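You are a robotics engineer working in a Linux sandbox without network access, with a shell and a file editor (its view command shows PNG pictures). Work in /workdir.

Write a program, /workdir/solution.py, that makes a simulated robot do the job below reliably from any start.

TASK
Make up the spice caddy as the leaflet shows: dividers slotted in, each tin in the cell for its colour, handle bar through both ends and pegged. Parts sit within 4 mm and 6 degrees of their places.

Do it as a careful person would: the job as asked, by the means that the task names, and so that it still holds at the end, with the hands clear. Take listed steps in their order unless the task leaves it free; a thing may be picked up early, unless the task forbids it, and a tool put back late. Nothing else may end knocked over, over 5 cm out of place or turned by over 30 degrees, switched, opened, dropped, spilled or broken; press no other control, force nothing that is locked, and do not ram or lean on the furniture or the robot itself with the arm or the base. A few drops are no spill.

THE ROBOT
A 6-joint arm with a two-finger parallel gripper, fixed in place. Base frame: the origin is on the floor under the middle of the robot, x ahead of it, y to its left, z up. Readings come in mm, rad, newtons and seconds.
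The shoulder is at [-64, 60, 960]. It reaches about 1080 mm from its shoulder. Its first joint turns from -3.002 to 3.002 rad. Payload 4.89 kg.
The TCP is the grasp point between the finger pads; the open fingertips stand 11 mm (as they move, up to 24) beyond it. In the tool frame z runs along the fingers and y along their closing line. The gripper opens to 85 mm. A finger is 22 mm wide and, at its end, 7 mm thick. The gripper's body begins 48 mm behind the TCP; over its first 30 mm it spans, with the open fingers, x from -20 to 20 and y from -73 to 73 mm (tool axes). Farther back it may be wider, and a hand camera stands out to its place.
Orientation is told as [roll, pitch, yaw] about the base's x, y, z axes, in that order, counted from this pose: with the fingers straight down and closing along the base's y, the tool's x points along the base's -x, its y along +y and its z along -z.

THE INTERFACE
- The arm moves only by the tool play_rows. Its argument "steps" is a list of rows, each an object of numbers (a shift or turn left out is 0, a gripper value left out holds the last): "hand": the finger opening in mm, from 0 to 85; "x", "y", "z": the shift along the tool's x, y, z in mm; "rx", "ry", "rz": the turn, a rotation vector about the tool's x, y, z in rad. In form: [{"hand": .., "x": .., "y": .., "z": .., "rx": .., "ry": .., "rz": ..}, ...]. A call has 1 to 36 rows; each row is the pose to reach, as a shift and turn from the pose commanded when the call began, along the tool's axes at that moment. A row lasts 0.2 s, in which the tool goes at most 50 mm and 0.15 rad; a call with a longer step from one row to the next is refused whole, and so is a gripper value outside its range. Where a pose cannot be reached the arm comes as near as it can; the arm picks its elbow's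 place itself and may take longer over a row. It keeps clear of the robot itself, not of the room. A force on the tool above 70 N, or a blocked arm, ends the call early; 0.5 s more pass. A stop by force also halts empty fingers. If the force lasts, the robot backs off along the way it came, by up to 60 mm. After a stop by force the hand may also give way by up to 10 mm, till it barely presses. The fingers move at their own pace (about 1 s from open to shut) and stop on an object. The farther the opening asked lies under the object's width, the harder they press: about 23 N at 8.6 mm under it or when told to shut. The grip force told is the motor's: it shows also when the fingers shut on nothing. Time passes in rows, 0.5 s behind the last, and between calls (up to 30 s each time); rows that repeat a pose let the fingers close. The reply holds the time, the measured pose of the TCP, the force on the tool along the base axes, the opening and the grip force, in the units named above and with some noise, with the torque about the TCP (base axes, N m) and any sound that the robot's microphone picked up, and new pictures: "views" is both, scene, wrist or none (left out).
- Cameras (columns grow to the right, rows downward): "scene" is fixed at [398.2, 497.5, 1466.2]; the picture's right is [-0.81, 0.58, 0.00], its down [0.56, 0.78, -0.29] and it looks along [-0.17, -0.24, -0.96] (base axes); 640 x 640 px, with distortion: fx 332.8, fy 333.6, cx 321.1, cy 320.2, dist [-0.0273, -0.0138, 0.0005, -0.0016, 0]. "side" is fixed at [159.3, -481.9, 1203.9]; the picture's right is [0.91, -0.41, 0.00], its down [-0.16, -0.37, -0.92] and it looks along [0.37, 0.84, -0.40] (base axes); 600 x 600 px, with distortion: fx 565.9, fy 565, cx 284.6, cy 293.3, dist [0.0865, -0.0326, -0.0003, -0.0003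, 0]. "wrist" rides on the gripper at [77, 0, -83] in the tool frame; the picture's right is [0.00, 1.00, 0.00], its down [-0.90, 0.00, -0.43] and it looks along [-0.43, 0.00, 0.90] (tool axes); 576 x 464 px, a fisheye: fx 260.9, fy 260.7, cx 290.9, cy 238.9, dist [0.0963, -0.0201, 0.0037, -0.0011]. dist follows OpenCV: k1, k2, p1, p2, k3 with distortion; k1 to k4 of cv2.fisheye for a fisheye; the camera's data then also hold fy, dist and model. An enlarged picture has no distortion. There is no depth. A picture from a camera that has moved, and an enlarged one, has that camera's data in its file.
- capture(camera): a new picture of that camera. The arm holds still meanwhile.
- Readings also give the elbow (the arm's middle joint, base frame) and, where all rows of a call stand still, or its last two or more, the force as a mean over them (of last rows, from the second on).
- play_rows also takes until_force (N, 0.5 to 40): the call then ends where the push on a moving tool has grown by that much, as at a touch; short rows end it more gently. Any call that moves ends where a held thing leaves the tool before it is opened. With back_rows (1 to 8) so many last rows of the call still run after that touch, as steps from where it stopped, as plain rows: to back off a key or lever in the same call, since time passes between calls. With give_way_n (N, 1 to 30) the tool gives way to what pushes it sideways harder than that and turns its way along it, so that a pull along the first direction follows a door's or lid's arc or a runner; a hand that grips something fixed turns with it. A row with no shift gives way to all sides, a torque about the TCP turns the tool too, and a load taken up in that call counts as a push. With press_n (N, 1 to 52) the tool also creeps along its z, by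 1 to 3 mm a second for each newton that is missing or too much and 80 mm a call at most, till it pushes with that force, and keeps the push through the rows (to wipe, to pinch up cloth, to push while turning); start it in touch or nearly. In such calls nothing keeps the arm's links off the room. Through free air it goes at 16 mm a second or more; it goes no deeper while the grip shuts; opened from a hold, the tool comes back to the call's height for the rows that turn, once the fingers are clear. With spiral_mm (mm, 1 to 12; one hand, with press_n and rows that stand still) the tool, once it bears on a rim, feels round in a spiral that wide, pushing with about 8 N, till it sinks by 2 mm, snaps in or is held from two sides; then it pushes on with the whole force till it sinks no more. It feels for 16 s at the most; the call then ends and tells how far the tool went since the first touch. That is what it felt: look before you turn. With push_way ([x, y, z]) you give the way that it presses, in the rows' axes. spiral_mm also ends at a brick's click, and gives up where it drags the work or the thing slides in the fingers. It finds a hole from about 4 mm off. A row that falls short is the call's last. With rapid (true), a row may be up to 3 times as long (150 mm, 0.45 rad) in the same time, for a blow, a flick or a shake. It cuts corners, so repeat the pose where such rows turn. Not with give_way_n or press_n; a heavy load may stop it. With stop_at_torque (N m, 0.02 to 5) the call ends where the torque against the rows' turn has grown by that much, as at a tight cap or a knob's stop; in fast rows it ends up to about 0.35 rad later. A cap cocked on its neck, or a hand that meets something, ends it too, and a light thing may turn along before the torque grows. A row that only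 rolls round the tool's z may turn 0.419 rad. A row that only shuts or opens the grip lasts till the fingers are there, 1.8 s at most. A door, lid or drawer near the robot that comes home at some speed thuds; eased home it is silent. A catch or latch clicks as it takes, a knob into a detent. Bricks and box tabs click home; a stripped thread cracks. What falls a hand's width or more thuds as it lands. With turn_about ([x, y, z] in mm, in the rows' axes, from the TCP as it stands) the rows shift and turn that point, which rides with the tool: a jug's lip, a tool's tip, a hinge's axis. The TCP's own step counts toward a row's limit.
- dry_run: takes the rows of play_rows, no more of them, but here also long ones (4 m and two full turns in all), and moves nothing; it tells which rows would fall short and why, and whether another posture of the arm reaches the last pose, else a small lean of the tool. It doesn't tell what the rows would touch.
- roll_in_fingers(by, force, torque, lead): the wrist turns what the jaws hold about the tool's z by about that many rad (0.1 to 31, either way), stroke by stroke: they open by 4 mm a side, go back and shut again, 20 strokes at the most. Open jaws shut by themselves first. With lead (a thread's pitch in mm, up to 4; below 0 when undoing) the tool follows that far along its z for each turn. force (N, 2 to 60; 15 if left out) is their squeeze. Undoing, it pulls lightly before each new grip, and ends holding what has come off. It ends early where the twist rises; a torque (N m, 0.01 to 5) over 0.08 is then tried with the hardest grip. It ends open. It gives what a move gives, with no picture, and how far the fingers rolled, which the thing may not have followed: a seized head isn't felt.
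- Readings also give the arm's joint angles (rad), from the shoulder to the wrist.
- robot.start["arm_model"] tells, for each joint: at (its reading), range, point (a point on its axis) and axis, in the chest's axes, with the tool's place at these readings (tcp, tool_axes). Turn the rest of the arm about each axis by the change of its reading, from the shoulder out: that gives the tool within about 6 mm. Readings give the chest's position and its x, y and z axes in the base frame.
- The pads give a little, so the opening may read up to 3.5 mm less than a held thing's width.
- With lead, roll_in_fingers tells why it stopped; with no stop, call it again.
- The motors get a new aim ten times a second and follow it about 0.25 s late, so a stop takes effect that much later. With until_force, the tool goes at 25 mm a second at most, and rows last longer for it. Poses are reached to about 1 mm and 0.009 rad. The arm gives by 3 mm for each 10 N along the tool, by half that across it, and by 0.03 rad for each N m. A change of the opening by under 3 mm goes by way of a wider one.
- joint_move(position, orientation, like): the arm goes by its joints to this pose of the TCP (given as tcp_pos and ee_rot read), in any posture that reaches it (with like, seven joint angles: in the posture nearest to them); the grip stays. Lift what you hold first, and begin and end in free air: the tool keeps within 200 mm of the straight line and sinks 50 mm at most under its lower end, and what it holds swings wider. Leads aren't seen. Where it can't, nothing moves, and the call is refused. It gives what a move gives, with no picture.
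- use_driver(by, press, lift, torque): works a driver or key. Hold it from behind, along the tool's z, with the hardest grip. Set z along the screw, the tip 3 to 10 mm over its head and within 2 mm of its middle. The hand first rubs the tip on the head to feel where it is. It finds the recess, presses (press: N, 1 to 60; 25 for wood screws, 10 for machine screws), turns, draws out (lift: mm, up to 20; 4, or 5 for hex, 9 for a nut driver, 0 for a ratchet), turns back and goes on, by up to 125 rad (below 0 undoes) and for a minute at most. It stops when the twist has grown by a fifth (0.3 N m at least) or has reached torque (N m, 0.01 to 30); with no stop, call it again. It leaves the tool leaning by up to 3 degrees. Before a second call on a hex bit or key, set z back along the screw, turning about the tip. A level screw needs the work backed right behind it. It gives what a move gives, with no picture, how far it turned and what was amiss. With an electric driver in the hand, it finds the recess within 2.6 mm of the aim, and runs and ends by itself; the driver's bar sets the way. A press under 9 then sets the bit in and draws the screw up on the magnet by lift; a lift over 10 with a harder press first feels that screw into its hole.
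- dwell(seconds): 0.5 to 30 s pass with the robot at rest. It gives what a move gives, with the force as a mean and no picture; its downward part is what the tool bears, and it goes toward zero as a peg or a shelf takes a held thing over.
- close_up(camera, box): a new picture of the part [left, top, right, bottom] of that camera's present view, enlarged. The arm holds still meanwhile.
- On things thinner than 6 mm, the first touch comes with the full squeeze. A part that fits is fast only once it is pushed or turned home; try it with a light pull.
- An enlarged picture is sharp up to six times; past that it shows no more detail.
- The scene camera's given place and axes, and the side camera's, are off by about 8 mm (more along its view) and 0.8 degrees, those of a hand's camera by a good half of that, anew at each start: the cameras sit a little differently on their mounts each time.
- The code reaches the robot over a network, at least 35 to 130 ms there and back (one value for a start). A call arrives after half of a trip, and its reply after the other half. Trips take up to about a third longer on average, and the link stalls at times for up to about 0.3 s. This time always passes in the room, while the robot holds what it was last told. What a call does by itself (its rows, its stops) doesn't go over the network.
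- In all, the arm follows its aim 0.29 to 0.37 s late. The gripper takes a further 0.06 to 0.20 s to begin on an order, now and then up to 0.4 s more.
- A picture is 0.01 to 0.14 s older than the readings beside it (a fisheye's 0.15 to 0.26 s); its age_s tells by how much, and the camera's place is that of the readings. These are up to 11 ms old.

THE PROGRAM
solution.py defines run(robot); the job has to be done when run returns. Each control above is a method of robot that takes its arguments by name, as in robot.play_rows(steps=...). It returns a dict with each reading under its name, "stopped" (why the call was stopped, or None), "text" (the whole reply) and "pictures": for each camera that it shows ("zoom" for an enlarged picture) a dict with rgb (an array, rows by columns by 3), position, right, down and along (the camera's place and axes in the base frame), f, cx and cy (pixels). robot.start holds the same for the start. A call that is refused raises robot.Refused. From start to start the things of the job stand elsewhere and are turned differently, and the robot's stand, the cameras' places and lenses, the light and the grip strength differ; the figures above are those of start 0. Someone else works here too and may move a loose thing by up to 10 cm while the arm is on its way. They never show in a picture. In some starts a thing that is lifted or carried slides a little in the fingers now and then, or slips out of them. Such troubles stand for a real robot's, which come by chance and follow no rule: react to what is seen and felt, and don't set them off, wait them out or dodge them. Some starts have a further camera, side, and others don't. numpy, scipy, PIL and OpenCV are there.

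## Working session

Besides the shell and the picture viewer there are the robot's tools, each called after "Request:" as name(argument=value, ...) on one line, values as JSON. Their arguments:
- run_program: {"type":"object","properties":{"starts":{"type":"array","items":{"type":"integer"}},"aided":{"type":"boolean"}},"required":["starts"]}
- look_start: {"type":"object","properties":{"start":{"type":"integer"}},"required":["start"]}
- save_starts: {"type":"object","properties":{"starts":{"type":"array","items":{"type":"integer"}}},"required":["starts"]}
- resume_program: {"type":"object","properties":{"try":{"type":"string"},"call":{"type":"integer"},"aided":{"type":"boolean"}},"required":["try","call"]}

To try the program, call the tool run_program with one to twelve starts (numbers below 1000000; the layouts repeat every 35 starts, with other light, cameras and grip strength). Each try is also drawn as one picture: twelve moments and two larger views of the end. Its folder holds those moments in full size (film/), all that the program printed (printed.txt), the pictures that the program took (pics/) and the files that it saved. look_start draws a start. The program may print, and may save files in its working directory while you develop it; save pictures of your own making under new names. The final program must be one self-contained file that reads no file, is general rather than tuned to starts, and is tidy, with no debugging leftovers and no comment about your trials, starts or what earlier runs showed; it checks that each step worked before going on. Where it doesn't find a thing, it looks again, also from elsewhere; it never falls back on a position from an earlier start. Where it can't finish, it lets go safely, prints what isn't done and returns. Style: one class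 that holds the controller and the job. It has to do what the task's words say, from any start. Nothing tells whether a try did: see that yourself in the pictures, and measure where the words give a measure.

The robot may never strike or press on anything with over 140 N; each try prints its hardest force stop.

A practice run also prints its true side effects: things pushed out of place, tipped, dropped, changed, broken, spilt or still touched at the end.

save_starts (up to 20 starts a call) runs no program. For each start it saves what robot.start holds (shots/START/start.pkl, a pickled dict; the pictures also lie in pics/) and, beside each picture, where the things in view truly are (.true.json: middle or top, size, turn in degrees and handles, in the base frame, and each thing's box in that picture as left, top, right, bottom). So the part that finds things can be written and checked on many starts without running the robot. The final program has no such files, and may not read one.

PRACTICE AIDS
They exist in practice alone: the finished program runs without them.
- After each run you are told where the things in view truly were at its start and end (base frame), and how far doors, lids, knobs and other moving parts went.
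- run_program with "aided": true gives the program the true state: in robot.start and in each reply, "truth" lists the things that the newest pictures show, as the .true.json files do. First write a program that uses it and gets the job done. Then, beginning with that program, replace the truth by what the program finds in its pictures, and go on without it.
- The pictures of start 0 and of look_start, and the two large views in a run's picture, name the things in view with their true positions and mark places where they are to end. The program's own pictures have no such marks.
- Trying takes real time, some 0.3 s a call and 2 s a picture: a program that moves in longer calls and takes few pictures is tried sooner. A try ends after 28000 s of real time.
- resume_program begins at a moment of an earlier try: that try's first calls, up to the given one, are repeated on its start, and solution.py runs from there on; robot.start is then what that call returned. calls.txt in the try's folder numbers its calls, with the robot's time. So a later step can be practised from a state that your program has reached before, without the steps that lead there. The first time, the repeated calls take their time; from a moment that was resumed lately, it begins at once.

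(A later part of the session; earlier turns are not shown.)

View /workdir/w/m.png

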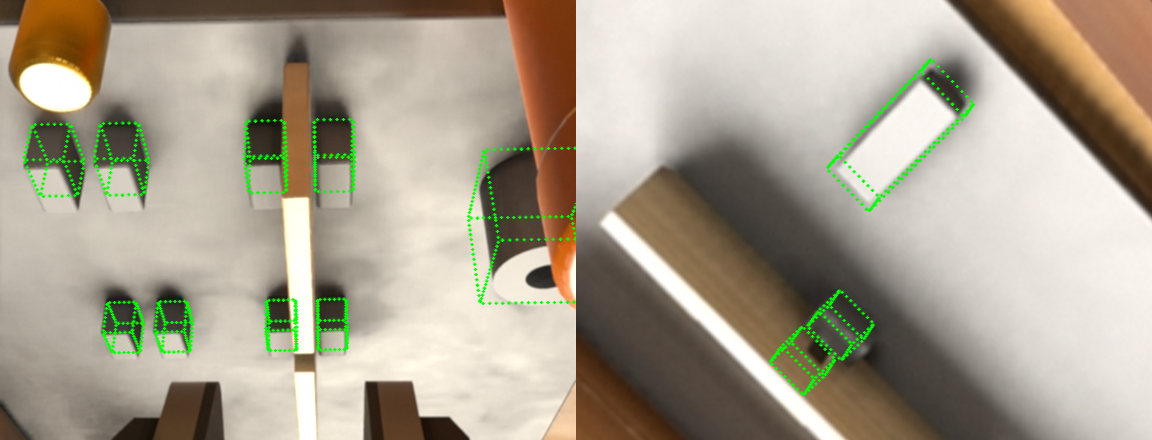

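```bash
cd /workdir; wc src/*.py; cat src/a_geom.py src/b_view.py
```

```text
  300  1791 12850 src/a_geom.py
   65   397  3539 src/b_view.py
  196  1315  9736 src/c_edge.py
  316  2393 18287 src/d_parts.py
  220  1338 11724 src/m_arm.py
   90   575  5125 src/n_track.py
   83   611  4825 src/p_plan.py
  185  1087  9440 src/q_job.py
 1455  9507 75526 total
"""Makes up the spice caddy: dividers, tins, handle bar and pegs.

Lengths are in mm. Once the caddy is found, all poses (4 x 4 matrices) are in the work frame: its origin is
under the middle of the caddy on the top of the mat, x runs from the caddy's front to its back, z is up.
"""
import itertools
from contextlib import contextmanager
from functools import lru_cache
from types import SimpleNamespace as Record

import cv2
import numpy as np
from scipy import fft, ndimage
from scipy.optimize import linear_sum_assignment
from scipy.spatial import ConvexHull
from scipy.spatial.transform import Rotation

X, Y, Z = np.eye(3)

# The kit.
MAT_HEIGHT = 750.0                      # over the floor; a first guess that the survey refines
TABLE_Z = -10.0
TABLE = (-280, 510, -595, 595)
MAT = (-200, 130, -360, 360)
FLOOR_Z, RIM_Z = 18.0, 54.0             # the caddy's floor and the top of its walls
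END_IN, END_OUT = 147.6, 159.1          # the faces of its end boards
END_OUTLINE = [(-69.2, 0), (-69.2, 66), (-21.7, 156), (-12.8, 161.8), (12.8, 161.8), (21.7, 156), (69.2, 66),
               (69.2, 0)]
HOLE_Z = 140.0
SLOTS = (-87.0, -29.0, 29.0, 87.0)
CELL_X, CELL_Y = (30.0, -30.0), (116.0, 58.0, 0.0, -58.0, -116.0)
SHORT, LONG, BAR = np.array([123.0, 5, 36]), np.array([293.0, 5, 36]), np.array([380.0, 16, 16])
SHORT_STANDS = [(-130.0, y) for y in (-268.0, -222.0, 222.0, 268.0)]
LONG_STAND, BAR_STAND = (-120.0, 0.0), (-172.0, 0.0)
PEG_HOLDERS, HOLDER_TOP = [(-150.0, -322.0), (-150.0, 322.0)], 25.0
LEAFLET = [(0, -210, -5), (0, 210, -5), (149, 210, 253), (149, -210, 253)]      # from the middle of its foot
PEG_HOLE = 170.5                        # from the middle of the bar
TIN = ((-40.0, 40.0, 22.0),)                            # cylinders round the axis: from, to, radius
PEG = ((-32.0, -8.0, 4.0), (-8.0, 8.0, 7.0))            # counted from the middle of the head
TIN_PROFILE = ((-40, 19), (-38, 21.4), (25, 21.4), (25, 21.9), (39.5, 22))      # heights and radii
PEG_PROFILE = ((-31.7, 2.3), (-25, 3.9), (-7.6, 3.9), (-7.6, 6.8), (6.6, 6.8), (7.8, 5.7))

# The leaflet's plan, back row first and each row from the left, with each colour's hue, saturation and lightness.
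ROWS = (('black', 'green', 'pink', 'white', 'blue'), ('red', 'yellow', 'purple', 'orange', 'teal'))
COLOURS = {'black': (30, 0.2, 0.26), 'green': (112, 0.48, 0.52), 'pink': (352, 0.4, 0.72), 'white': (33, 0.18, 0.75),
           'blue': (224, 0.47, 0.53), 'red': (6, 0.77, 0.7), 'yellow': (45, 0.8, 0.77), 'purple': (280, 0.41, 0.52),
           'orange': (26, 0.77, 0.9), 'teal': (177, 0.48, 0.5),
           'brass': (39, 0.77, 0.6), 'walnut': (22, 0.5, 0.6), 'birch': (38, 0.32, 0.75)}

# The robot.
TOOL_DOWN = np.diag([-1.0, 1.0, -1.0])
UPPER_ARM, FOREARM, WRIST_SIDE, WRIST_AHEAD, TOOL_LENGTH = 425.0, 392.0, 134.0, 100.0, 242.0
ARM_RADIUS = 44.0
JOINT_LOW = np.array([-2.9, -1.2, 0.12, -0.9, 0.35, -2.98])
JOINT_HIGH = np.array([2.9, 1.9, 2.75, 4.2, 2.79, 2.98])
CAMERA_PLACE, CAMERA_PITCH = np.array([77.0, 0.0, -82.0]), 0.4442
SEARCH_DISTANCE = 380.0
HOVER, RELEASE = 70.0, 7.0              # the hand's distance for the last look; its added opening to let go


# ---------------------------------------------------------------- poses

def unit(v):
    return v / np.maximum(np.linalg.norm(v, axis=-1, keepdims=True), 1e-9)


def turn(axis, angle=1.0):
    return cv2.Rodrigues(np.asarray(axis, float) * angle)[0]


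def rotvec(rotation):
    return Rotation.from_matrix(rotation).as_rotvec()


def pose(place=(0, 0, 0), rotation=None):
    result = np.eye(4)
    result[:3, 3] = place
    if rotation is not None:
        result[:3, :3] = rotation
    return result


def inverse(t):
    return pose(-t[:3, :3].T @ t[:3, 3], t[:3, :3].T)


def apply(t, points):
    return np.asarray(points, float) @ t[:3, :3].T + t[:3, 3]


def shifted(t, by):
    return pose(t[:3, 3] + by, t[:3, :3])


def turned(t, rotation, about):
    return pose(about + rotation @ (t[:3, 3] - about), rotation @ t[:3, :3])


def nudged(t, x):
    """The pose moved by a shift and a rotation vector, both in its own axes."""
    return t @ pose(x[:3], turn(x[3:6]))


def blend(a, b, share):
    step = rotvec(a[:3, :3].T @ b[:3, :3])
    return pose(a[:3, 3] + share * (b[:3, 3] - a[:3, 3]), a[:3, :3] @ turn(step, share))


def gap(a, b):
    """Distance and angle between two poses."""
    cosine = (np.trace(a[:3, :3].T @ b[:3, :3]) - 1) / 2
    return np.linalg.norm(a[:3, 3] - b[:3, 3]), np.arccos(np.clip(cosine, -1, 1))


def line(a, b, step, angle_step=0.12):
    """Poses along the straight way from a (left out) to b."""
    distance, angle = gap(a, b)
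    count = max(1, int(np.ceil(max(distance / step, angle / angle_step))))
    return [blend(a, b, k / count) for k in range(1, count + 1)]


def heading(angle):
    return np.array([np.cos(angle), np.sin(angle), 0.0])


def axis_frame(axis):
    """A rotation whose z is the given axis and whose y is level."""
    side = unit(np.cross(Z, axis)) if abs(axis[2]) < 0.9999 else Y
    return np.column_stack([np.cross(side, axis), side, axis])


def around(count):
    return np.arange(count) * 2 * np.pi / count


def within(rectangle, points, margin=0.0):
    x, y = np.asarray(points)[..., 0], np.asarray(points)[..., 1]
    return ((x > rectangle[0] + margin) & (x < rectangle[1] - margin)
            & (y > rectangle[2] + margin) & (y < rectangle[3] - margin))


def ground(points):
    return np.where(within(MAT, points), 0.0, TABLE_Z)


CAMERA = pose(CAMERA_PLACE, turn(Y, -CAMERA_PITCH) @ turn(Z, np.pi / 2))


# ---------------------------------------------------------------- the arm, about its first axis

def arm_joints(tool):
    """Joint angles (elbow up) for a tool pose, or None where it is out of comfortable reach."""
    wrist = tool[:3, 3] - TOOL_LENGTH * tool[:3, 2]
    radius = np.hypot(wrist[0], wrist[1])
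    if radius < 240:
        return None
    pan = np.arctan2(wrist[1], wrist[0]) - np.arcsin(WRIST_SIDE / radius)
    n = turn(Z, -pan) @ tool[:3, :3] @ TOOL_DOWN
    pitch, lean, roll = np.arctan2(n[0, 2], n[2, 2]), np.arcsin(np.clip(n[1, 2], -1, 1)), np.arctan2(n[1, 0], n[1, 1])
    ahead = np.sqrt(radius ** 2 - WRIST_SIDE ** 2) - WRIST_AHEAD * np.cos(pitch)
    up = wrist[2] + WRIST_AHEAD * np.sin(pitch)
    cosine = (ahead ** 2 + up ** 2 - UPPER_ARM ** 2 - FOREARM ** 2) / (2 * UPPER_ARM * FOREARM)
    if abs(cosine) > 1:
        return None
    elbow = np.arccos(cosine)
    shoulder = np.arctan2(ahead, up) - np.arctan2(FOREARM * np.sin(elbow), UPPER_ARM + FOREARM * cosine)
    q = np.array([pan, shoulder, elbow, shoulder + elbow - pitch, np.pi / 2 + lean, -roll])
    return q if np.all(q > JOINT_LOW) and np.all(q < JOINT_HIGH) else None


def arm_links(q):
    """The tool pose, and points along the middle of the forearm and wrist."""
    pan = turn(Z, q[0])
    pitch = q[1] + q[2] - q[3]
    elbow = UPPER_ARM * np.array([np.sin(q[1]), 0, np.cos(q[1])])
    first = elbow + FOREARM * np.array([np.sin(q[1] + q[2]), 0, np.cos(q[1] + q[2])])
    second = first + WRIST_SIDE * Y
    third = second + WRIST_AHEAD * np.array([np.cos(pitch), 0, -np.sin(pitch)])
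    rotation = turn(Y, pitch) @ turn(X, np.pi / 2 - q[4]) @ turn(Z, -q[5]) @ TOOL_DOWN
    spine = np.vstack([np.linspace(elbow + 7 * Y, first + 7 * Y, 14), np.linspace(first - 18 * Y, second, 6),
                       np.linspace(1.2 * second - 0.2 * third, third, 5),
                       np.linspace(third - 20 * rotation[:, 2], third + 60 * rotation[:, 2], 4)])
    return pose(pan @ (third + TOOL_LENGTH * rotation[:, 2]), pan @ rotation), spine @ pan.T


def fingertip(opening):
    """How far the fingertips stand beyond the TCP."""
    return np.sqrt(57.15 ** 2 - (opening / 2 - 5.7) ** 2) - 32.8


def box_skin(low, high, step):
    """Points on the faces of a box."""
    ticks = [np.linspace(a, b, int(np.ceil(abs(b - a) / step)) + 1) for a, b in zip(low, high)]
    points = np.stack(np.meshgrid(*ticks), -1).reshape(-1, 3)
    return points[(np.isclose(points, low) | np.isclose(points, high)).any(1)]


def round_skin(sections, step):
    """Points on the sides of a stack of cylinders."""
    return np.array([radius * heading(a) + z * Z for low, high, radius in sections
                     for z in np.linspace(low, high, int(np.ceil((high - low) / step)) + 1)
                     for a in around(max(6, int(6.3 * radius / step)))])


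@lru_cache(maxsize=None)
def hand_skin(opening):
    """Points on the gripper and its camera, in the tool frame."""
    tip, y = fingertip(opening), opening / 2
    knuckle = np.array([0, 60 + 0.12 * opening, -60 - 0.2 * opening])
    link = [np.array([x, y + 27, tip - 47]) * (1 - s) + (knuckle + x * X) * s
            for x in (-14, 0, 14) for s in np.linspace(0, 1.15, 6)]
    finger = np.vstack([box_skin((-11, y, tip - 37), (11, y + 7, tip), 7.5),
                        box_skin((-7, y + 13, tip - 37), (7, y + 13, tip - 6), 8),
                        box_skin((-14, y + 2, tip - 52), (14, y + 26, tip - 39), 14), link])
    camera = apply(CAMERA, box_skin((-14, -14, -27), (14, 14, 2), 15))
    return np.vstack([finger, finger * [1, -1, 1], camera, [(48, 0, -103), (60, 0, -98)],
                      box_skin((-20, -36, -82), (20, 36, -48), 18), round_skin([(-190, -86, 38)], 20),
                      box_skin((-53, -13, -110), (-30, 13, -74), 13)])


# ---------------------------------------------------------------- solids

def solid(corners, margin=0.0):
    """A convex obstacle. The margin is extra room that moves should leave around it."""
    corners = np.asarray(corners, float)
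    planes = np.unique(ConvexHull(corners).equations.round(4), axis=0)
    return Record(corners=corners, planes=planes, low=corners.min(0), high=corners.max(0), margin=margin)


def moved(solids, t):
    result = []
    for body in solids:
        corners = apply(t, body.corners)
        result.append(Record(corners=corners, planes=body.planes @ inverse(t), low=corners.min(0), high=corners.max(0),
                             margin=body.margin))
    return result


def box_corners(low, high):
    return np.array(list(itertools.product(*zip(low, high))), float)


def block(low, high, margin=0.0):
    return solid(box_corners(low, high), margin)


def clearance(points, solids, enough=30.0):
    """The least distance (at most `enough`) from any of the points to any of the solids."""
    least, low, high = enough, points.min(0), points.max(0)
    for body in solids:
        if max((body.low - high).max(), (low - body.high).max()) - body.margin >= least:
            continue
        outside = np.maximum(np.maximum(body.low - points, points - body.high), 0)
        outside = np.sqrt(np.einsum('ij,ij->i', outside, outside))
        near = outside <= max(least + body.margin, 0)
        if near.any():
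            depth = (body.planes[:, :3] @ points[near].T + body.planes[:, 3:]).max(0)
            least = min(least, np.where(depth > 0, np.maximum(depth, outside[near]), depth).min() - body.margin)
    return least


def hidden(points, eye, solids):
    """Which points have a solid between themselves and the eye."""
    result = np.zeros(len(points), bool)
    low, high = np.minimum(points.min(0), eye), np.maximum(points.max(0), eye)
    for body in solids:
        if (body.low > high).any() or (body.high < low + 1).any():
            continue
        start = body.planes[:, :3] @ points.T + body.planes[:, 3:] + 1.0
        slope = body.planes[:, :3] @ (eye - points).T
        cut = -start / np.where(abs(slope) < 1e-9, 1e-9, slope)
        result |= np.where(slope <= -1e-9, cut, 0).max(0) < np.where(slope > -1e-9, cut, 1).min(0)
    return result


def caddy_solids():
    result = [block((-69.2, -END_OUT, 0), (69.2, END_OUT, FLOOR_Z))]
    for s in (1, -1):
        result.append(block((s * 57.5, -END_IN, 0), (s * 69.2, END_IN, RIM_Z)))
        result.append(solid([(x, s * y, z) for x, z in END_OUTLINE for y in (END_IN, END_OUT)]))
    return result


def bench_solids():
    """The table and the wall behind it, and the mat with its stands."""
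    result = [block((TABLE[0], TABLE[2], -700), (TABLE[1], 1500, TABLE_Z), -2),
              block((MAT[0], MAT[2], -100), (MAT[1], MAT[3], 0), -2),
              block((TABLE[1] - 70, -1500, 100), (TABLE[1] + 100, 1500, 1500))]
    for clip in CLIPS:
        result += moved([block((-6, side * 3.2, 0), (6, side * 11.5, 10)) for side in (1, -1)], clip)
    result += [block((-188, y - 7, 0), (-156, y + 7, 10)) for y in (-110, 110)]
    result += [solid(round_skin([(0, HOLDER_TOP, 13)], 9) + [x, y, 0]) for x, y in PEG_HOLDERS]
    return result


CADDY = caddy_solids()
CLIPS = [pose((x + d, y, 0)) for x, y in SHORT_STANDS for d in (-36.5, 36.5)]     # the two halves of each stand
CLIPS += [pose((LONG_STAND[0], y, 0), turn(Z, np.pi / 2)) for y in (-87.5, 87.5)]


# ---------------------------------------------------------------- pictures

def make_view(picture):
    """A picture with its camera. `told` is the camera's pose as read, `pose` the best known one."""
    u, _, vt = np.linalg.svd(np.column_stack([picture['right'], picture['down'], picture['along']]))
    told = pose(picture['position'], u @ vt)
    rgb = np.asarray(picture['rgb'], np.float32) / 255
    return Record(rgb=rgb, lab=cv2.cvtColor(rgb, cv2.COLOR_RGB2Lab) * np.float32([1, 1.5, 1.5]), told=told, pose=told,
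                  focal=np.array([picture['f'], picture.get('fy', picture['f'])]),
                  middle=np.array([picture['cx'], picture['cy']]) - 0.5, model=picture.get('model'),
                  dist=picture.get('dist'), usable=np.ones(rgb.shape[:2], np.float32),
                  brightness=max(np.percentile(rgb[::8, ::8].max(-1), 75), 0.05), cast=np.ones(3))


def project(view, points, camera=None):
    q = apply(inverse(view.pose if camera is None else camera), points)
    if view.model == 'fisheye':
        radius = np.maximum(np.hypot(q[..., 0], q[..., 1]), 1e-9)
        angle = np.minimum(np.arctan2(radius, q[..., 2]), 1.6)
        flat = q[..., :2] * (angle * np.polyval([*view.dist[::-1], 1], angle ** 2) / radius)[..., None]
    else:
        flat = q[..., :2] / np.maximum(q[..., 2:], 1.0)
        if view.dist is not None:
            k1, k2, p1, p2, k3 = view.dist
            r2 = np.minimum((flat ** 2).sum(-1, keepdims=True), 2.5)
            flat = flat * (np.polyval([k3, k2, k1, 1], r2) + 2 * flat @ [[p2], [p1]]) + r2 * [p2, p1]
    return view.middle + view.focal * flat


def sample(image, pixels):
    """The image's values at pixels of any shape; zero outside."""
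    flat = np.clip(pixels.reshape(-1, 2), -9, 9999).astype(np.float32)
    count = len(flat)
    flat = np.pad(flat, ((0, 256 - count % 256), (0, 0))).reshape(-1, 256, 2)
    values = cv2.remap(image, flat, None, cv2.INTER_LINEAR)
    return values.reshape(-1, *image.shape[2:])[:count].reshape(*pixels.shape[:-1], *image.shape[2:])


def mask_hand(view, opening, mount, spare):
    """Marks the parts of a wrist picture that the gripper or the lens's rim takes up."""
    tip, y = fingertip(opening), opening / 2
    parts = [box_corners((-22, -75, -75), (22, 75, -44))]
    for s in (1, -1):
        parts.append(box_corners((-11 - spare, s * (y - spare), tip - 40), (11 + spare, s * (y + 13 + spare), tip + spare)))
        parts.append(np.vstack([box_corners((-16, s * (y - spare), tip - 45), (16, s * (y + 30), tip - 35 + spare)),
                                box_corners((-22, 0, -70), (22, s * 78, -55))]))
    for corners in parts:
        points = np.vstack([corners * share + corner * (1 - share) for corner in corners for share in (0.5, 1)])
        pixels = np.clip(project(view, points, CAMERA @ mount), -9999, 9999)
        cv2.fillConvexPoly(view.usable, cv2.convexHull(pixels.astype(np.int32)), 0)
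    if view.model == 'fisheye':
        rows, columns = np.indices(view.usable.shape)
        view.usable[np.hypot(columns - view.middle[0], rows - view.middle[1]) > 1.19 * view.focal[0]] = 0


def in_sight(view, points, solids=()):
    return (sample(view.usable, project(view, points)) > 0.99) & ~hidden(points, view.pose[:3, 3], solids)


def plane_grid(rectangle, step, z):
    x, y = np.meshgrid(np.arange(rectangle[0], rectangle[1], step), np.arange(rectangle[2], rectangle[3], step),
                       indexing='ij')
    return np.stack([x, y, np.full(x.shape, z)], -1).astype(float)
```

```bash
cd /workdir; cat src/c_edge.py src/d_parts.py
```

```text
# ---------------------------------------------------------------- fitting shapes to edges

def along_edges(segments, step):
    """Points along straight edges, each followed by its edge's direction."""
    rows = []
    for a, b in np.asarray(segments, float):
        count = max(1, round(np.linalg.norm(b - a) / step))
        rows += [np.r_[a + (b - a) * (k + 0.5) / count, unit(b - a)] for k in range(count)]
    return np.array(rows).reshape(-1, 6)


def loop(corners):
    return list(zip(corners, [*corners[1:], corners[0]]))


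def frame_edges(x0, x1, y0, y1, z):
    return loop([(x0, y0, z), (x1, y0, z), (x1, y1, z), (x0, y1, z)])


def caddy_edges():
    segments = []
    for s in (1, -1):
        segments += [((s * x, -140, z), (s * x, 140, z)) for x, z in ((69.2, 0), (69.2, RIM_Z))]
        segments += [((s * 57.5, y - 22, RIM_Z), (s * 57.5, y + 22, RIM_Z)) for y in CELL_Y]
        segments += [((x - 22, s * 142.7, RIM_Z), (x + 22, s * 142.7, RIM_Z)) for x in CELL_X]
        segments += loop([(x, s * END_OUT, z) for x, z in END_OUTLINE])
        segments += loop([(x, s * END_IN, z) for x, z in END_OUTLINE])[1:6]
    return segments


def mat_edges():
    segments = frame_edges(*MAT, 0)
    for (x, y), (dx, dy) in [(stand, SHORT[:2] / 2) for stand in SHORT_STANDS] + [(LONG_STAND, LONG[1::-1] / 2)]:
        segments += frame_edges(x - dx, x + dx, y - dy, y + dy, SHORT[2])
    return segments


CADDY_OUTLINE = along_edges(caddy_edges(), 4)


def placed(t, outline):
    return apply(t, outline[:, :3]), outline[:, 3:] @ t[:3, :3].T


def find_edges(view, place, outline, reach, solids=()):
    """Looks across each point of an outline for the picture's edge, up to `reach` mm to either side.

    Each edge found is told as the normal of its plane through the camera, in the camera's axes.
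    """
    outline = outline[in_sight(view, apply(place, outline[:, :3]), solids)] if len(outline) else outline
    if not len(outline):
        return Record(view=view, points=np.zeros((0, 3)), normals=np.zeros((0, 3)), blur=np.zeros(0), tried=0)
    points, tangents = placed(place, outline)
    eye = view.pose[:3, 3]
    across = unit(np.cross(tangents, points - eye))
    pixels = project(view, points)
    sideways, lengthways = project(view, points + across) - pixels, unit(project(view, points + tangents) - pixels)
    scale = np.maximum(np.linalg.norm(sideways, axis=1), 0.05)
    span = max(2, int(reach * np.median(scale))) + 1
    steps = np.arange(-span - 1.0, span + 2)
    track = pixels[:, None] + unit(sideways)[:, None] * steps[:, None]
    profile = np.mean([sample(view.lab, track + lengthways[:, None] * d) for d in (-2, -1, 0, 1, 2)], 0)
    change = np.linalg.norm(profile[:, 2:] - profile[:, :-2], axis=2)
    inner = change[:, 1:-1]
    merit = (np.minimum(inner, 15) * np.exp(-1.5 * (steps[2:-2] / span) ** 2)
             * (inner >= change[:, 2:]) * (inner > change[:, :-2]) * (inner > 3))
    best = merit.argmax(1)
    before, peak, after = (change[np.arange(len(best)), best + k] for k in range(3))
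    offset = (steps[best + 2] + 0.5 * (before - after) / np.minimum(before - 2 * peak + after, -1e-6)) / scale
    normals = unit(np.cross(tangents, points + across * offset[:, None] - eye)) @ view.pose[:3, :3]
    found = merit.max(1) > 0
    return Record(view=view, points=outline[found, :3], normals=normals[found], tried=len(points),
                  blur=np.hypot(0.16, 0.3 / scale[found]))


def misfit(edges, place, camera=None):
    """How far the model's points lie from the edges found."""
    local = apply(inverse(edges.view.pose if camera is None else camera) @ place, edges.points)
    return np.einsum('ij,ij->i', local, edges.normals)


def settle(errors, x, blur, reach, spread):
    """Robust least squares. `spread` tells how far each unknown may plausibly lie from zero."""
    width = np.maximum(1.5 * blur, reach / 4)
    base = errors(x)
    slopes = np.column_stack([(errors(x + step) - base) * 1000 for step in np.diag(spread) / 1000])
    change = np.zeros(len(x))
    for _ in range(8):
        weights = 0.3 / (width ** 2 + (base + slopes @ change) ** 2)
        change = -np.linalg.solve(slopes.T * weights @ slopes + np.eye(len(x)), slopes.T * weights @ base + x / spread)
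    return x + change * spread


def agreement(found, errors):
    """The share of the visible outline that lies on an edge of the pictures."""
    blur = np.concatenate([edges.blur for edges in found])
    return (abs(errors) < 3 * blur).sum() / (sum(edges.tried for edges in found) + 8)


def fit_shape(views, outline, guess, reaches, spread, solids=(), pivot=None):
    """The pose at which a shape fits the pictures best, and its agreement with them.

    `outline` gives the shape's edges as they are seen from an eye in its own frame. `spread` tells how freely the
    shape may shift along and turn about the axes of `pivot` (the work frame's, if left out).
    """
    x, spread = np.zeros(6), np.maximum(spread, 1e-6)
    pivot = pose(guess[:3, 3]) if pivot is None else pivot
    offset = inverse(pivot) @ guess

    def errors(trial):
        return np.concatenate([misfit(edges, nudged(pivot, trial) @ offset) for edges in found])

    for reach in reaches:
        place = nudged(pivot, x) @ offset
        found = [find_edges(view, place, outline(apply(inverse(place), view.pose[:3, 3])), reach, solids)
                 for view in views]
        x = settle(errors, x, np.concatenate([edges.blur for edges in found]), reach, spread)
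    return nudged(pivot, x) @ offset, agreement(found, errors(x))


def calibrate(views, work, reaches):
    """Fits the work frame and the error of the wrist camera's mount to pictures of the caddy and its mat."""
    outline = np.vstack([CADDY_OUTLINE, along_edges(mat_edges(), 12)])
    x, spread = np.zeros(12), np.array([30, 30, 3, 0.002, 0.002, 0.05, 3, 3, 6, 0.007, 0.007, 0.007])

    def camera(view, trial):
        return inverse(nudged(work, trial)) @ nudged(view.told, trial[6:])

    def errors(trial):
        return np.concatenate([misfit(edges, pose(), camera(edges.view, trial)) for edges in found])

    for reach in reaches:
        for view in views:
            view.pose = camera(view, x)
        found = [find_edges(view, pose(), outline, reach, CADDY) for view in views]
        x = settle(errors, x, np.concatenate([edges.blur for edges in found]), reach, spread)
    for view in views:
        view.pose = camera(view, x)
    return nudged(work, x), nudged(pose(), x[6:]), agreement(found, errors(x))


def edge_spectrum(views, grid):
    """The Fourier transform of the directions of the edges that the pictures show on a level grid."""
    total, count = np.zeros(grid.shape[:2], np.complex64), np.full(grid.shape[:2], 0.5, np.float32)
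    for view in views:
        rows, columns = np.nonzero(sample(view.usable, project(view, grid[::8, ::8])))
        if len(rows):
            window = np.s_[8 * max(rows.min() - 1, 0):8 * rows.max() + 8, 8 * max(columns.min() - 1, 0):8 * columns.max() + 8]
            pixels = project(view, grid[window])
            usable = cv2.erode(sample(view.usable, pixels), np.ones((3, 3)))
            dx, dy = np.gradient(sample(cv2.GaussianBlur(view.lab, (3, 3), 0), pixels), axis=(0, 1))
            direction = ((dx + 1j * dy) ** 2).sum(-1)
            total[window] += usable * direction / (abs(direction) + 12)
            count[window] += usable
    return fft.fft2(ndimage.gaussian_filter(total / count, 1.2)[::2, ::2])


def match_edges(views, outline, area, step, yaws):
    """Slides level edges over an area. For each yaw it yields the places and how well the edges match there."""
    grid = plane_grid(area, step / 2, 0.0)
    spectra = {z: edge_spectrum(views, grid + z * Z) for z in np.unique(outline[:, 2])}
    for yaw in yaws:
        points, tangents = placed(pose(rotation=turn(Z, yaw)), outline)
        total = 0
        for z, spectrum in spectra.items():
            level = outline[:, 2] == z
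            template = np.zeros_like(spectrum)
            cells = np.round(points[level, :2] / step).astype(int) % spectrum.shape
            np.add.at(template, tuple(cells.T), -(tangents[level, :2] @ [1, 1j]) ** 2)
            total = total + spectrum * fft.fft2(template).conj()
        yield yaw, grid[::2, ::2], fft.ifft2(total).real / len(outline)


def find_mat(view):
    """The pose of the work frame at which the mat, and the caddy facing the robot on it, match a picture best."""
    outline = along_edges(caddy_edges() + mat_edges(), 6)
    outline = outline[np.isin(outline[:, 2], (0, SHORT[2], RIM_Z)) & (outline[:, 5] == 0)] + [0, 0, MAT_HEIGHT, 0, 0, 0]
    matches = []
    for yaw, grid, score in match_edges([view], outline, (-320, 1600, -1200, 1200), 6, np.radians(np.arange(-120, 120, 1.5))):
        score = score * (abs(np.hypot(grid[..., 0], grid[..., 1]) - 700) < 300) * (grid @ heading(yaw) > 0)
        best = np.unravel_index(score.argmax(), score.shape)
        matches.append((score[best], pose(grid[best] + MAT_HEIGHT * Z, turn(Z, yaw))))
    return max(matches, key=lambda match: match[0])[1]


def find_leaflet(views):
    """The leaflet with the prop behind it, as a solid."""
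    outline = along_edges(loop(LEAFLET), 8)
    views = [view for view in views if in_sight(view, outline[:, :3] + 190 * X).sum() > 10]
    fits = [fit_shape(views, lambda eye: outline, pose((x, y, 0), turn(Z, yaw)), (24, 16, 10, 6, 3, 2),
                      [40, 40, 1, 0, 0.02, 0.2], CADDY)
            for x in (170, 210) for y in (-50, -15, 20) for yaw in (-0.12, 0, 0.12)]
    place = max(fits, key=lambda result: result[1])[0]
    return moved([solid(LEAFLET + [(x, y, TABLE_Z) for x in (-3, 200) for y in (-210, 210)], 2)], place)


# ---------------------------------------------------------------- the parts

def flat_outline(corners, segments, step):
    """The visible edges of a convex body with flat faces, as a function of the eye's place."""
    edges, planes = along_edges(segments, step), solid(corners).planes
    on_face = abs(edges[:, :3] @ planes[:, :3].T + planes[:, 3]) < 0.1
    return lambda eye: edges[(on_face & (planes @ [*eye, 1] > 0)).any(1)]


def round_outline(profile, solids, step):
    """The visible edges of a turned body, given by heights and radii, as a function of the eye's place."""
    corners = np.array([(0, 0, profile[0][0]), *((radius, 0, z) for z, radius in profile), (0, 0, profile[-1][0])], float)
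    normals = np.cross(Y, unit(np.diff(corners, axis=0)))
    rims = np.array([np.array([corners[k], Y, normals[k - 1], normals[k]]) @ turn(Z, a)
                     for k in range(1, len(normals)) if np.cross(normals[k], normals[k - 1])[1] > 0.5
                     for a in around(int(6.3 * corners[k, 0] / step))])
    sharp = np.einsum('ij,ij->i', rims[:, 2], rims[:, 3]) < 0.5
    flank = along_edges([(a, b) for a, b in zip(corners, corners[1:]) if b[2] - a[2] > 3], step)

    def outline(eye):
        faces_seen = (np.einsum('ijk,ik->ij', rims[:, 2:], eye - rims[:, 0]) > 0).sum(1)
        rows = rims[(faces_seen == 1) | (sharp & (faces_seen == 2)), :2].reshape(-1, 6)
        cosine = (flank[:, 0] + flank[:, 3] / flank[:, 5] * (eye[2] - flank[:, 2])) / max(np.hypot(*eye[:2]), 1e-6)
        radius, _, z, outward, _, upward = flank[abs(cosine) < 0.8].T
        for side in (1, -1):
            a = np.arctan2(eye[1], eye[0]) + side * np.arccos(cosine[abs(cosine) < 0.8])
            rows = np.vstack([rows, np.column_stack([radius * np.cos(a), radius * np.sin(a), z,
                                                     outward * np.cos(a), outward * np.sin(a), upward])])
        return rows[~hidden(rows[:, :3], eye, solids)] if len(rows) else rows

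    return outline


def box_edges(size):
    return [(a, b) for a, b in itertools.combinations(box_corners(-size / 2, size / 2), 2) if (a != b).sum() == 1]


def hold(cost, point, bite, width, tilt=0.0, roll=0.0):
    """A way to hold a part: `point` lies between the pads, `bite` mm above the fingertips, and then all is rolled."""
    tool = pose(rotation=turn(X, roll)) @ pose(point, turn(Y, tilt) @ TOOL_DOWN) @ pose((bite - fingertip(width)) * Z)
    return Record(cost=cost, tool=tool, width=width)


def low_hold(cost, corner, width, tilt, lying):
    """A hold on a thin part that lies in the given way, with the lowest corner of the pads at `corner`."""
    way = hold(cost, corner + 11 * np.sign(tilt) * np.array([-np.cos(tilt), 0, np.sin(tilt)]), 0, width, tilt)
    way.tool = pose(rotation=lying.T) @ way.tool
    return way


def flanks(axis, stations):
    """Points on an axis, each with its direction and with how far to either side the part's contour shows."""
    return [np.r_[along * axis, axis, side * radius] for along, radius in stations for side in (1, -1)]


def rest(rotation, height, level, contour, yaws, beyond=0.0):
    """A way for a part to rest, with the contour that it then shows `level` mm over its origin.

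    Crosswise marks `beyond` its ends count against edges that run on farther than the part's own would.
    """
    edges = along_edges(loop([(x, y, level) for x, y in contour]), 1.5)
    marks = [(x + np.sign(x) * (6 + d), y, level, *Y) for x, y in contour for d in np.arange(beyond)]
    return Record(rotation=rotation, height=height, edges=np.vstack([edges, *marks]), yaws=yaws)


def oblong(length, width):
    return np.array([(-1, -1), (1, -1), (1, 1), (-1, 1)]) * [length / 2, width / 2]


def ring(radius):
    return [radius * heading(a)[:2] for a in around(28)]


def box_paint(size):
    return np.array([np.r_[x * size[0] * X + normal * size / 2, normal]
                     for x in np.linspace(-0.42, 0.42, 24) for normal in (Y, -Y, Z, -Z)])


def round_paint(radius, heights, top):
    return np.array([np.r_[radius * heading(a) + z * Z, heading(a)] for z in heights for a in around(24)]
                    + [np.r_[radius / 2 * heading(a) + top * Z, Z] for a in around(6)])


def divider_shape(size, notches, side):
    corners, yaws = box_corners(-size / 2, size / 2), around(int(size[0] / 2)) / 2
    segments = box_edges(size) + [((x + dx, y, 0), (x + dx, y, side * 18))
                                  for x in notches for dx in (-3, 3) for y in (-2.5, 2.5)]
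    crossings = [*oblong(size[0], 36), *((x + dx, side * 18) for x in notches for dx in (-5.2, 5.2))]
    segments += [((x, y - 0.1, z), (x, y + 0.1, z)) for x, z in crossings for y in np.linspace(-1.4, 1.4, 3)]
    bodies, palm = [solid(corners)], hand_skin(36)[hand_skin(36)[:, 2] < -45]
    across = [low_hold(abs(x) / 25 + 3 * abs(tilt), np.array([x, 0, -1.4]), 36, tilt, turn(X, roll))
              for x in (-45, -14, 14, 45) for tilt in np.arange(-4, 5) * 0.21 for roll in (np.pi / 2, -np.pi / 2)]
    return Record(
        bodies=bodies, skin=box_skin(-size / 2, size / 2, 12), outline=flat_outline(corners, segments, 3),
        paint=box_paint(size), detail=2.5, turns=around(2), lookalike=END_FOR_END,
        sketch=np.array([np.r_[x * size[0], 0, z, X, 0] for x in np.linspace(-0.44, 0.44, 6) for z in (-18, 18)]
                        + [np.r_[x * size[0], 0, z, Z, 0] for x in (-0.5, 0.5) for z in (-9, 0, 9)]),
        rests=[rest(np.eye(3), 18, 18, oblong(size[0], 5), yaws, 25)],
        holds=[hold(abs(x) / 15 + 4 * abs(tilt), (x, 0, 9), 10, 5, tilt)
               for x in (0, -14, 14, -26, 26, -34, 34) for tilt in np.arange(-6, 7) * 0.14 if x * tilt >= 0],
        side_holds=[way for way in across if clearance(apply(way.tool, palm), bodies) > 4]
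        + [hold(3, (s * 14, 0, 9), 10, 5, s * tilt, np.pi) for s in (1, -1) for tilt in (0.5, 0.75)])


def bar_shape():
    main = BAR - [10, 0, 0]
    corners = np.vstack([box_corners(-main / 2, main / 2), box_corners((-190, -5, -5), (190, 5, 5))])
    segments = [(a, b) for a, b in box_edges(main) if a[0] != b[0]]
    for s in (1, -1):
        segments += loop([(s * 190, y, z) for y, z in oblong(10, 10)])
        for z in (-8, 8):
            segments += loop([4.5 * heading(a) + [s * PEG_HOLE, 0, z] for a in around(16)])
    holds, side_holds = ([hold(abs(x - 24) / 10 + 5 * abs(tilt), (s * x, 0, 0), 5.5, 16, tilt, roll)
                          for x in (24, 45, 70) for s in (1, -1) for tilt in (0, -0.3, 0.3)] for roll in (0, np.pi / 2))
    return Record(
        bodies=[solid(corners)], skin=box_skin(-BAR / 2, BAR / 2, 10), outline=flat_outline(corners, segments, 4),
        paint=box_paint(BAR), detail=4.0, turns=around(2), lookalike=pose(rotation=turn(X, np.pi / 2)),
        sketch=np.array(flanks(X, [(x, 9.5) for x in np.linspace(-182, 182, 9)])), holds=holds, side_holds=side_holds,
        rests=[rest(np.eye(3), height, 8, oblong(376, 16), around(200) / 2, 70) for height in (8, 18)])


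def tin_shape():
    bodies = [solid(round_skin(TIN, 7))]
    return Record(
        bodies=bodies, skin=round_skin(TIN, 12), outline=round_outline(TIN_PROFILE, bodies, 3),
        paint=round_paint(21.5, (-28, -20, -12, 32), 40), detail=3.0, turns=around(60), lookalike=END_FOR_END,
        sketch=np.array(flanks(Z, [(z, 21.6) for z in (-30, -10, 10, 30)])
                        + [np.r_[21 * heading(a) + z * Z, heading(a + np.pi / 2), 0] for a in around(6) for z in (-39, 39)]),
        rests=[rest(np.eye(3), 40, 39.5, ring(22), [0.0]), rest(LYING, 21.7, 3, oblong(81, 44), around(24) / 2)],
        holds=[hold(4 * abs(tilt) + extra, (0, 0, z), bite, 44, tilt)
               for tilt in np.arange(-7, 8) * 0.15 for z, bite, extra in ((28, 12, 0), (31, 7, 3))],
        side_holds=[hold(3 * abs(tilt) + abs(z) / 20 + extra, (0, 0, z), bite, 44, side * np.pi / 2 + tilt)
                    for tilt in np.arange(-4, 5) * 0.23 for side in (1, -1) for z in (0, -25, 25)
                    for bite, extra in ((10, 0), (5, 3))]
        + [Record(cost=5 + 2 * shy, tool=pose(rotation=turn(X, side * np.pi / 2)) @ pose(-(1 + 12 * shy) * Z), width=80)
           for side in (1, -1) for shy in (0, 1)])


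def peg_shape():
    bodies, side = [solid(round_skin([section], 4), 3) for section in PEG], [(-32, 3), (-8, 4), (-8, 7), (8, 7)]
    return Record(
        bodies=bodies, skin=round_skin(PEG, 6), outline=round_outline(PEG_PROFILE, bodies, 1.5),
        paint=round_paint(6.8, (-4, 2), 8), detail=2.0, turns=around(36), lookalike=pose(-24 * Z) @ END_FOR_END,
        sketch=np.array(flanks(Z, [(-28, 3), (-21, 3.9), (-13, 3.9), (-5, 6.8), (0, 6.8), (5, 6.8)])),
        rests=[rest(np.eye(3), 32, 7, ring(6.6), [0.0]),
               rest(LYING, 7, 0, side + [(x, -y) for x, y in side[::-1]], around(32))],
        holds=[hold(abs(x) / 4 + 5 * abs(tilt), (x, 0, 2), 7, 14, tilt) for x in (0, -4, 4) for tilt in np.arange(-4, 5) * 0.22]
        + mirrored([low_hold(6, -5.5 * Z, 14, tilt, LYING) for tilt in (0.55, 0.75, 0.95)]),
        side_holds=mirrored([low_hold(3 * abs(tilt), -5 * Z, 14, tilt, LYING) for tilt in (0, -0.4, 0.4)]
                            + [low_hold(4, np.array([-21, 0, -5.5]), 8, -0.78, LYING)]))


def mirrored(holds):
    """Each hold with the hand's camera on either side."""
    return [Record(cost=way.cost, tool=way.tool @ pose(rotation=turn(Z, angle)), width=way.width)
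            for way in holds for angle in around(2)]


END_FOR_END, LYING = pose(rotation=turn(X, np.pi)), turn(Y, np.pi / 2)
SHAPES = {'short divider': divider_shape(SHORT, [0], 1), 'long divider': divider_shape(LONG, SLOTS, -1),
          'tin': tin_shape(), 'bar': bar_shape(), 'peg': peg_shape()}


def part_solids(part):
    return moved(part.shape.bodies, part.pose)


@contextmanager
def supposing(part, place):
    """Puts a part elsewhere (or, given None, nowhere) for the sake of a plan."""
    real, part.pose = part.pose, place
    try:
        yield
    finally:
        part.pose = real


# ---------------------------------------------------------------- finding the parts

def guesses(views, shape, resting, area):
    """The poses in an area at which the pictures most look like a part that rests in the given way."""
    result, rim = [], abs(resting.edges[:, :2]).max() * np.array([-1, 1, -1, 1])
    for z in (0.0, TABLE_Z):
        best, yaws = -1.0, 0.0
        outline = resting.edges + [0, 0, z + resting.height, 0, 0, 0]
        for yaw, grid, score in match_edges(views, outline, area + rim, shape.detail, resting.yaws):
            best, yaws = np.maximum(score, best), np.where(score > best, yaw, yaws)
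        borne = within(MAT, grid, -8) if z == 0 else within(TABLE, grid) & ~within(MAT, grid, 20)
        peaks = borne & within(area, grid) & (best == ndimage.maximum_filter(best, 5)) & (best > 0.06)
        result += zip(best[peaks], grid[peaks] + (z + resting.height) * Z, yaws[peaks])
    result.sort(key=lambda guess: -guess[0])
    return [pose(place, turn(Z, yaw) @ resting.rotation) for _, place, yaw in result[:120]]


def colour_seen(views, paint, place, solids):
    """The usual colour of points on a surface, each given with its normal, against the pictures' brightness."""
    samples = [np.full((1, 3), 9.0)]
    for view in views:
        points, normals = placed(place, paint)
        facing = np.einsum('ij,ij->i', normals, unit(view.pose[:3, 3] - points)) > 0.22
        rgb = sample(view.rgb, project(view, points[facing & in_sight(view, points, solids)]))
        samples.append(rgb[np.median(rgb, 1) < 0.85] / (view.brightness * view.cast))
    return np.median(np.vstack(samples), 0)


def colour_error(rgb, name):
    def spot(hue, saturation, lightness):
        chroma = saturation * np.minimum(1, lightness / 0.35) * np.exp(1j * np.radians(hue))
        return np.stack([chroma.real, chroma.imag, 0.3 * np.log(lightness + 0.05)], -1)

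    hsv = cv2.cvtColor(np.float32(rgb).reshape(1, -1, 3), cv2.COLOR_RGB2HSV)[0]
    return np.linalg.norm(spot(*hsv.T) - spot(*COLOURS[name]), axis=-1).reshape(np.shape(rgb)[:-1])[()]


def clues(view, colours, blur, known):
    """Maps of a picture's edge directions and of its likeness to the colours, blanked where known solids show."""
    down, right = np.gradient(cv2.GaussianBlur(view.lab, (3, 3), 0), axis=(0, 1))
    direction = ((right + 1j * down) ** 2).sum(-1)
    direction /= -abs(direction) - 20
    error = np.min([colour_error(view.rgb / (view.brightness * view.cast), name) for name in colours], 0)
    maps = np.float32(np.dstack([direction.real, direction.imag, np.exp(-(error / 0.28) ** 2)]) * view.usable[..., None])
    for body in known:
        cv2.fillConvexPoly(maps, cv2.convexHull(np.int32(np.clip(project(view, body.corners), -9999, 9999))), (0, 0, 0.2))
    return cv2.GaussianBlur(maps, (0, 0), blur * view.focal[0] / SEARCH_DISTANCE)


def free_guesses(views, shape, colours, area, known):
    """Poses at any height and lean at which the pictures look like a part: random ones that have climbed uphill."""
    def merit(places, rotations):
        points, tangents = (np.einsum('nij,kj->nki', rotations, shape.sketch[:, k:k + 3]) for k in (0, 3))
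        inner = places[:, None] + np.einsum('nij,kj->nki', rotations, np.unique(shape.sketch[:, :3] * core, axis=0))
        total = 0
        for view, image in zip(views, maps):
            rays = places[:, None] + points - view.pose[:3, 3]
            contour = places[:, None] + points + shape.sketch[:, 6:] * unit(np.cross(tangents, rays))
            pixels = project(view, contour)
            directions = (unit(project(view, contour + tangents) - pixels) @ [1, -1j]) ** 2
            total += (sample(image, pixels) @ [1, 1j, 0] * directions).real.mean(1)
            total += 0.4 * sample(image, project(view, inner))[..., 2].mean(1)
        return total

    chance, core = np.random.default_rng(0), 1 - 7 / np.maximum(shape.skin.max(0), 20)
    maps = [clues(view, colours, 0.8 * shape.detail, known) for view in views]
    places = chance.uniform([area[0], area[2], 0], [area[1], area[3], 1], (400000, 3))
    places[:, 2] = ground(places) + chance.exponential(30, len(places))
    likeness = sum(sample(image, project(view, places))[:, 2] for view, image in zip(views, maps)) / len(views)
    places = chance.choice(places, 80000, p=(likeness + 0.01) ** 4 / ((likeness + 0.01) ** 4).sum(dtype=float))
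    angles = chance.uniform(-np.pi, np.pi, places.shape)
    angles[:, 1] = 0.12 * chance.standard_cauchy(len(places))
    rotations = Rotation.from_euler('xyz', angles).as_matrix() @ shape.rests[-1].rotation
    merits = merit(places, rotations)
    for count, step in [(6000, 5)] * 8 + [(1500, 3)] * 25 + [(500, 1.5)] * 40:
        kept = np.argsort(-merits)[:count]
        places, rotations, merits = places[kept], rotations[kept], merits[kept]
        x = chance.normal(0, step, (count, 6)) * (chance.random((count, 6)) < 0.4)
        levers = np.linalg.norm(np.cross(np.eye(3), shape.skin.max(0)), axis=1)
        moves = (places + np.einsum('nij,nj->ni', rotations, x[:, :3] * np.maximum(1, shape.skin.max(0) / 30)),
                 rotations @ Rotation.from_rotvec(x[:, 3:] / levers).as_matrix())
        trial = merit(*moves)
        better = trial > merits
        places[better], rotations[better], merits[better] = moves[0][better], moves[1][better], trial[better]
    result = []
    for k in np.argsort(-merits):
        if all(np.linalg.norm(places[k] - other[:3, 3]) > 2.5 * shape.detail for other in result):
            result.append(pose(places[k], rotations[k]))
    return result


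def showing(views, shape, place):
    return [view for view in views if in_sight(view, apply(place, shape.skin[::5])).any()]


def credit(result):
    """How believable a fitted pose is: parts are seldom upside down."""
    place, fit = result
    return fit - 0.15 * (place[2, 2] < -0.9)


def sightings(views, shape, colours, hunches, solids, count):
    """Where the pictures bear out guesses at parts of a shape in one of the colours, the surest first."""
    def likely(place, overlap, tolerance):
        if clearance(place[None, :3, 3], solids) < 5 - overlap or clearance(apply(place, shape.skin), solids) < -overlap:
            return False
        rgb = colour_seen(showing(views, shape, place), shape.paint, place, solids)
        return min(colour_error(rgb, name) for name in colours) < tolerance

    found, reaches = [], shape.detail * np.array([3, 2, 1.4, 1, 0.6, 0.4])
    for poses, lean in hunches:
        for guess in itertools.islice((place for place in poses if likely(place, 14, 0.4)), count):
            seen = showing(views, shape, guess)
            place, fit = max((fit_shape(seen, shape.outline, start, reaches, [5, 5, 5, lean, lean, lean], solids)
                              for start in (guess, guess @ shape.lookalike)), key=credit)
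            if fit > 0.55 and likely(place, 5, 0.33):
                found.append(Record(pose=place, fit=fit, rgb=colour_seen(seen, shape.paint, place, solids), shape=shape))
    distinct = []
    for sighting in sorted(found, key=lambda sighting: -credit((sighting.pose, sighting.fit))):
        if all(clearance(apply(sighting.pose, shape.skin * 0.7), part_solids(other)) > 0 for other in distinct):
            distinct.append(sighting)
    return distinct


def kit():
    """The parts in the order of the leaflet's steps, each with its seat in the caddy's frame."""
    def part(kind, name, colour, place, yaw=0.0):
        return Record(kind=kind, name=name, colour=colour, shape=SHAPES[kind], seat=pose(place, turn(Z, yaw)),
                      pose=None, last=None, pressed=False, done=False)

    parts = [part('short divider', f'short divider {k + 1}', 'birch', (0, y, FLOOR_Z + 18)) for k, y in enumerate(SLOTS)]
    parts.append(part('long divider', 'long divider', 'birch', (0, 0, FLOOR_Z + 18), np.pi / 2))
    parts += [part('tin', f'{colour} tin', colour, (x, y, FLOOR_Z + 40))
              for x, row in zip(CELL_X, ROWS) for y, colour in zip(CELL_Y, row)]
    parts.append(part('bar', 'handle bar', 'walnut', (0, 0, HOLE_Z), np.pi / 2))
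    return parts + [part('peg', f'{side} peg', 'brass', (0, y, HOLE_Z + 16))
                    for side, y in (('right', -PEG_HOLE), ('left', PEG_HOLE))]
```

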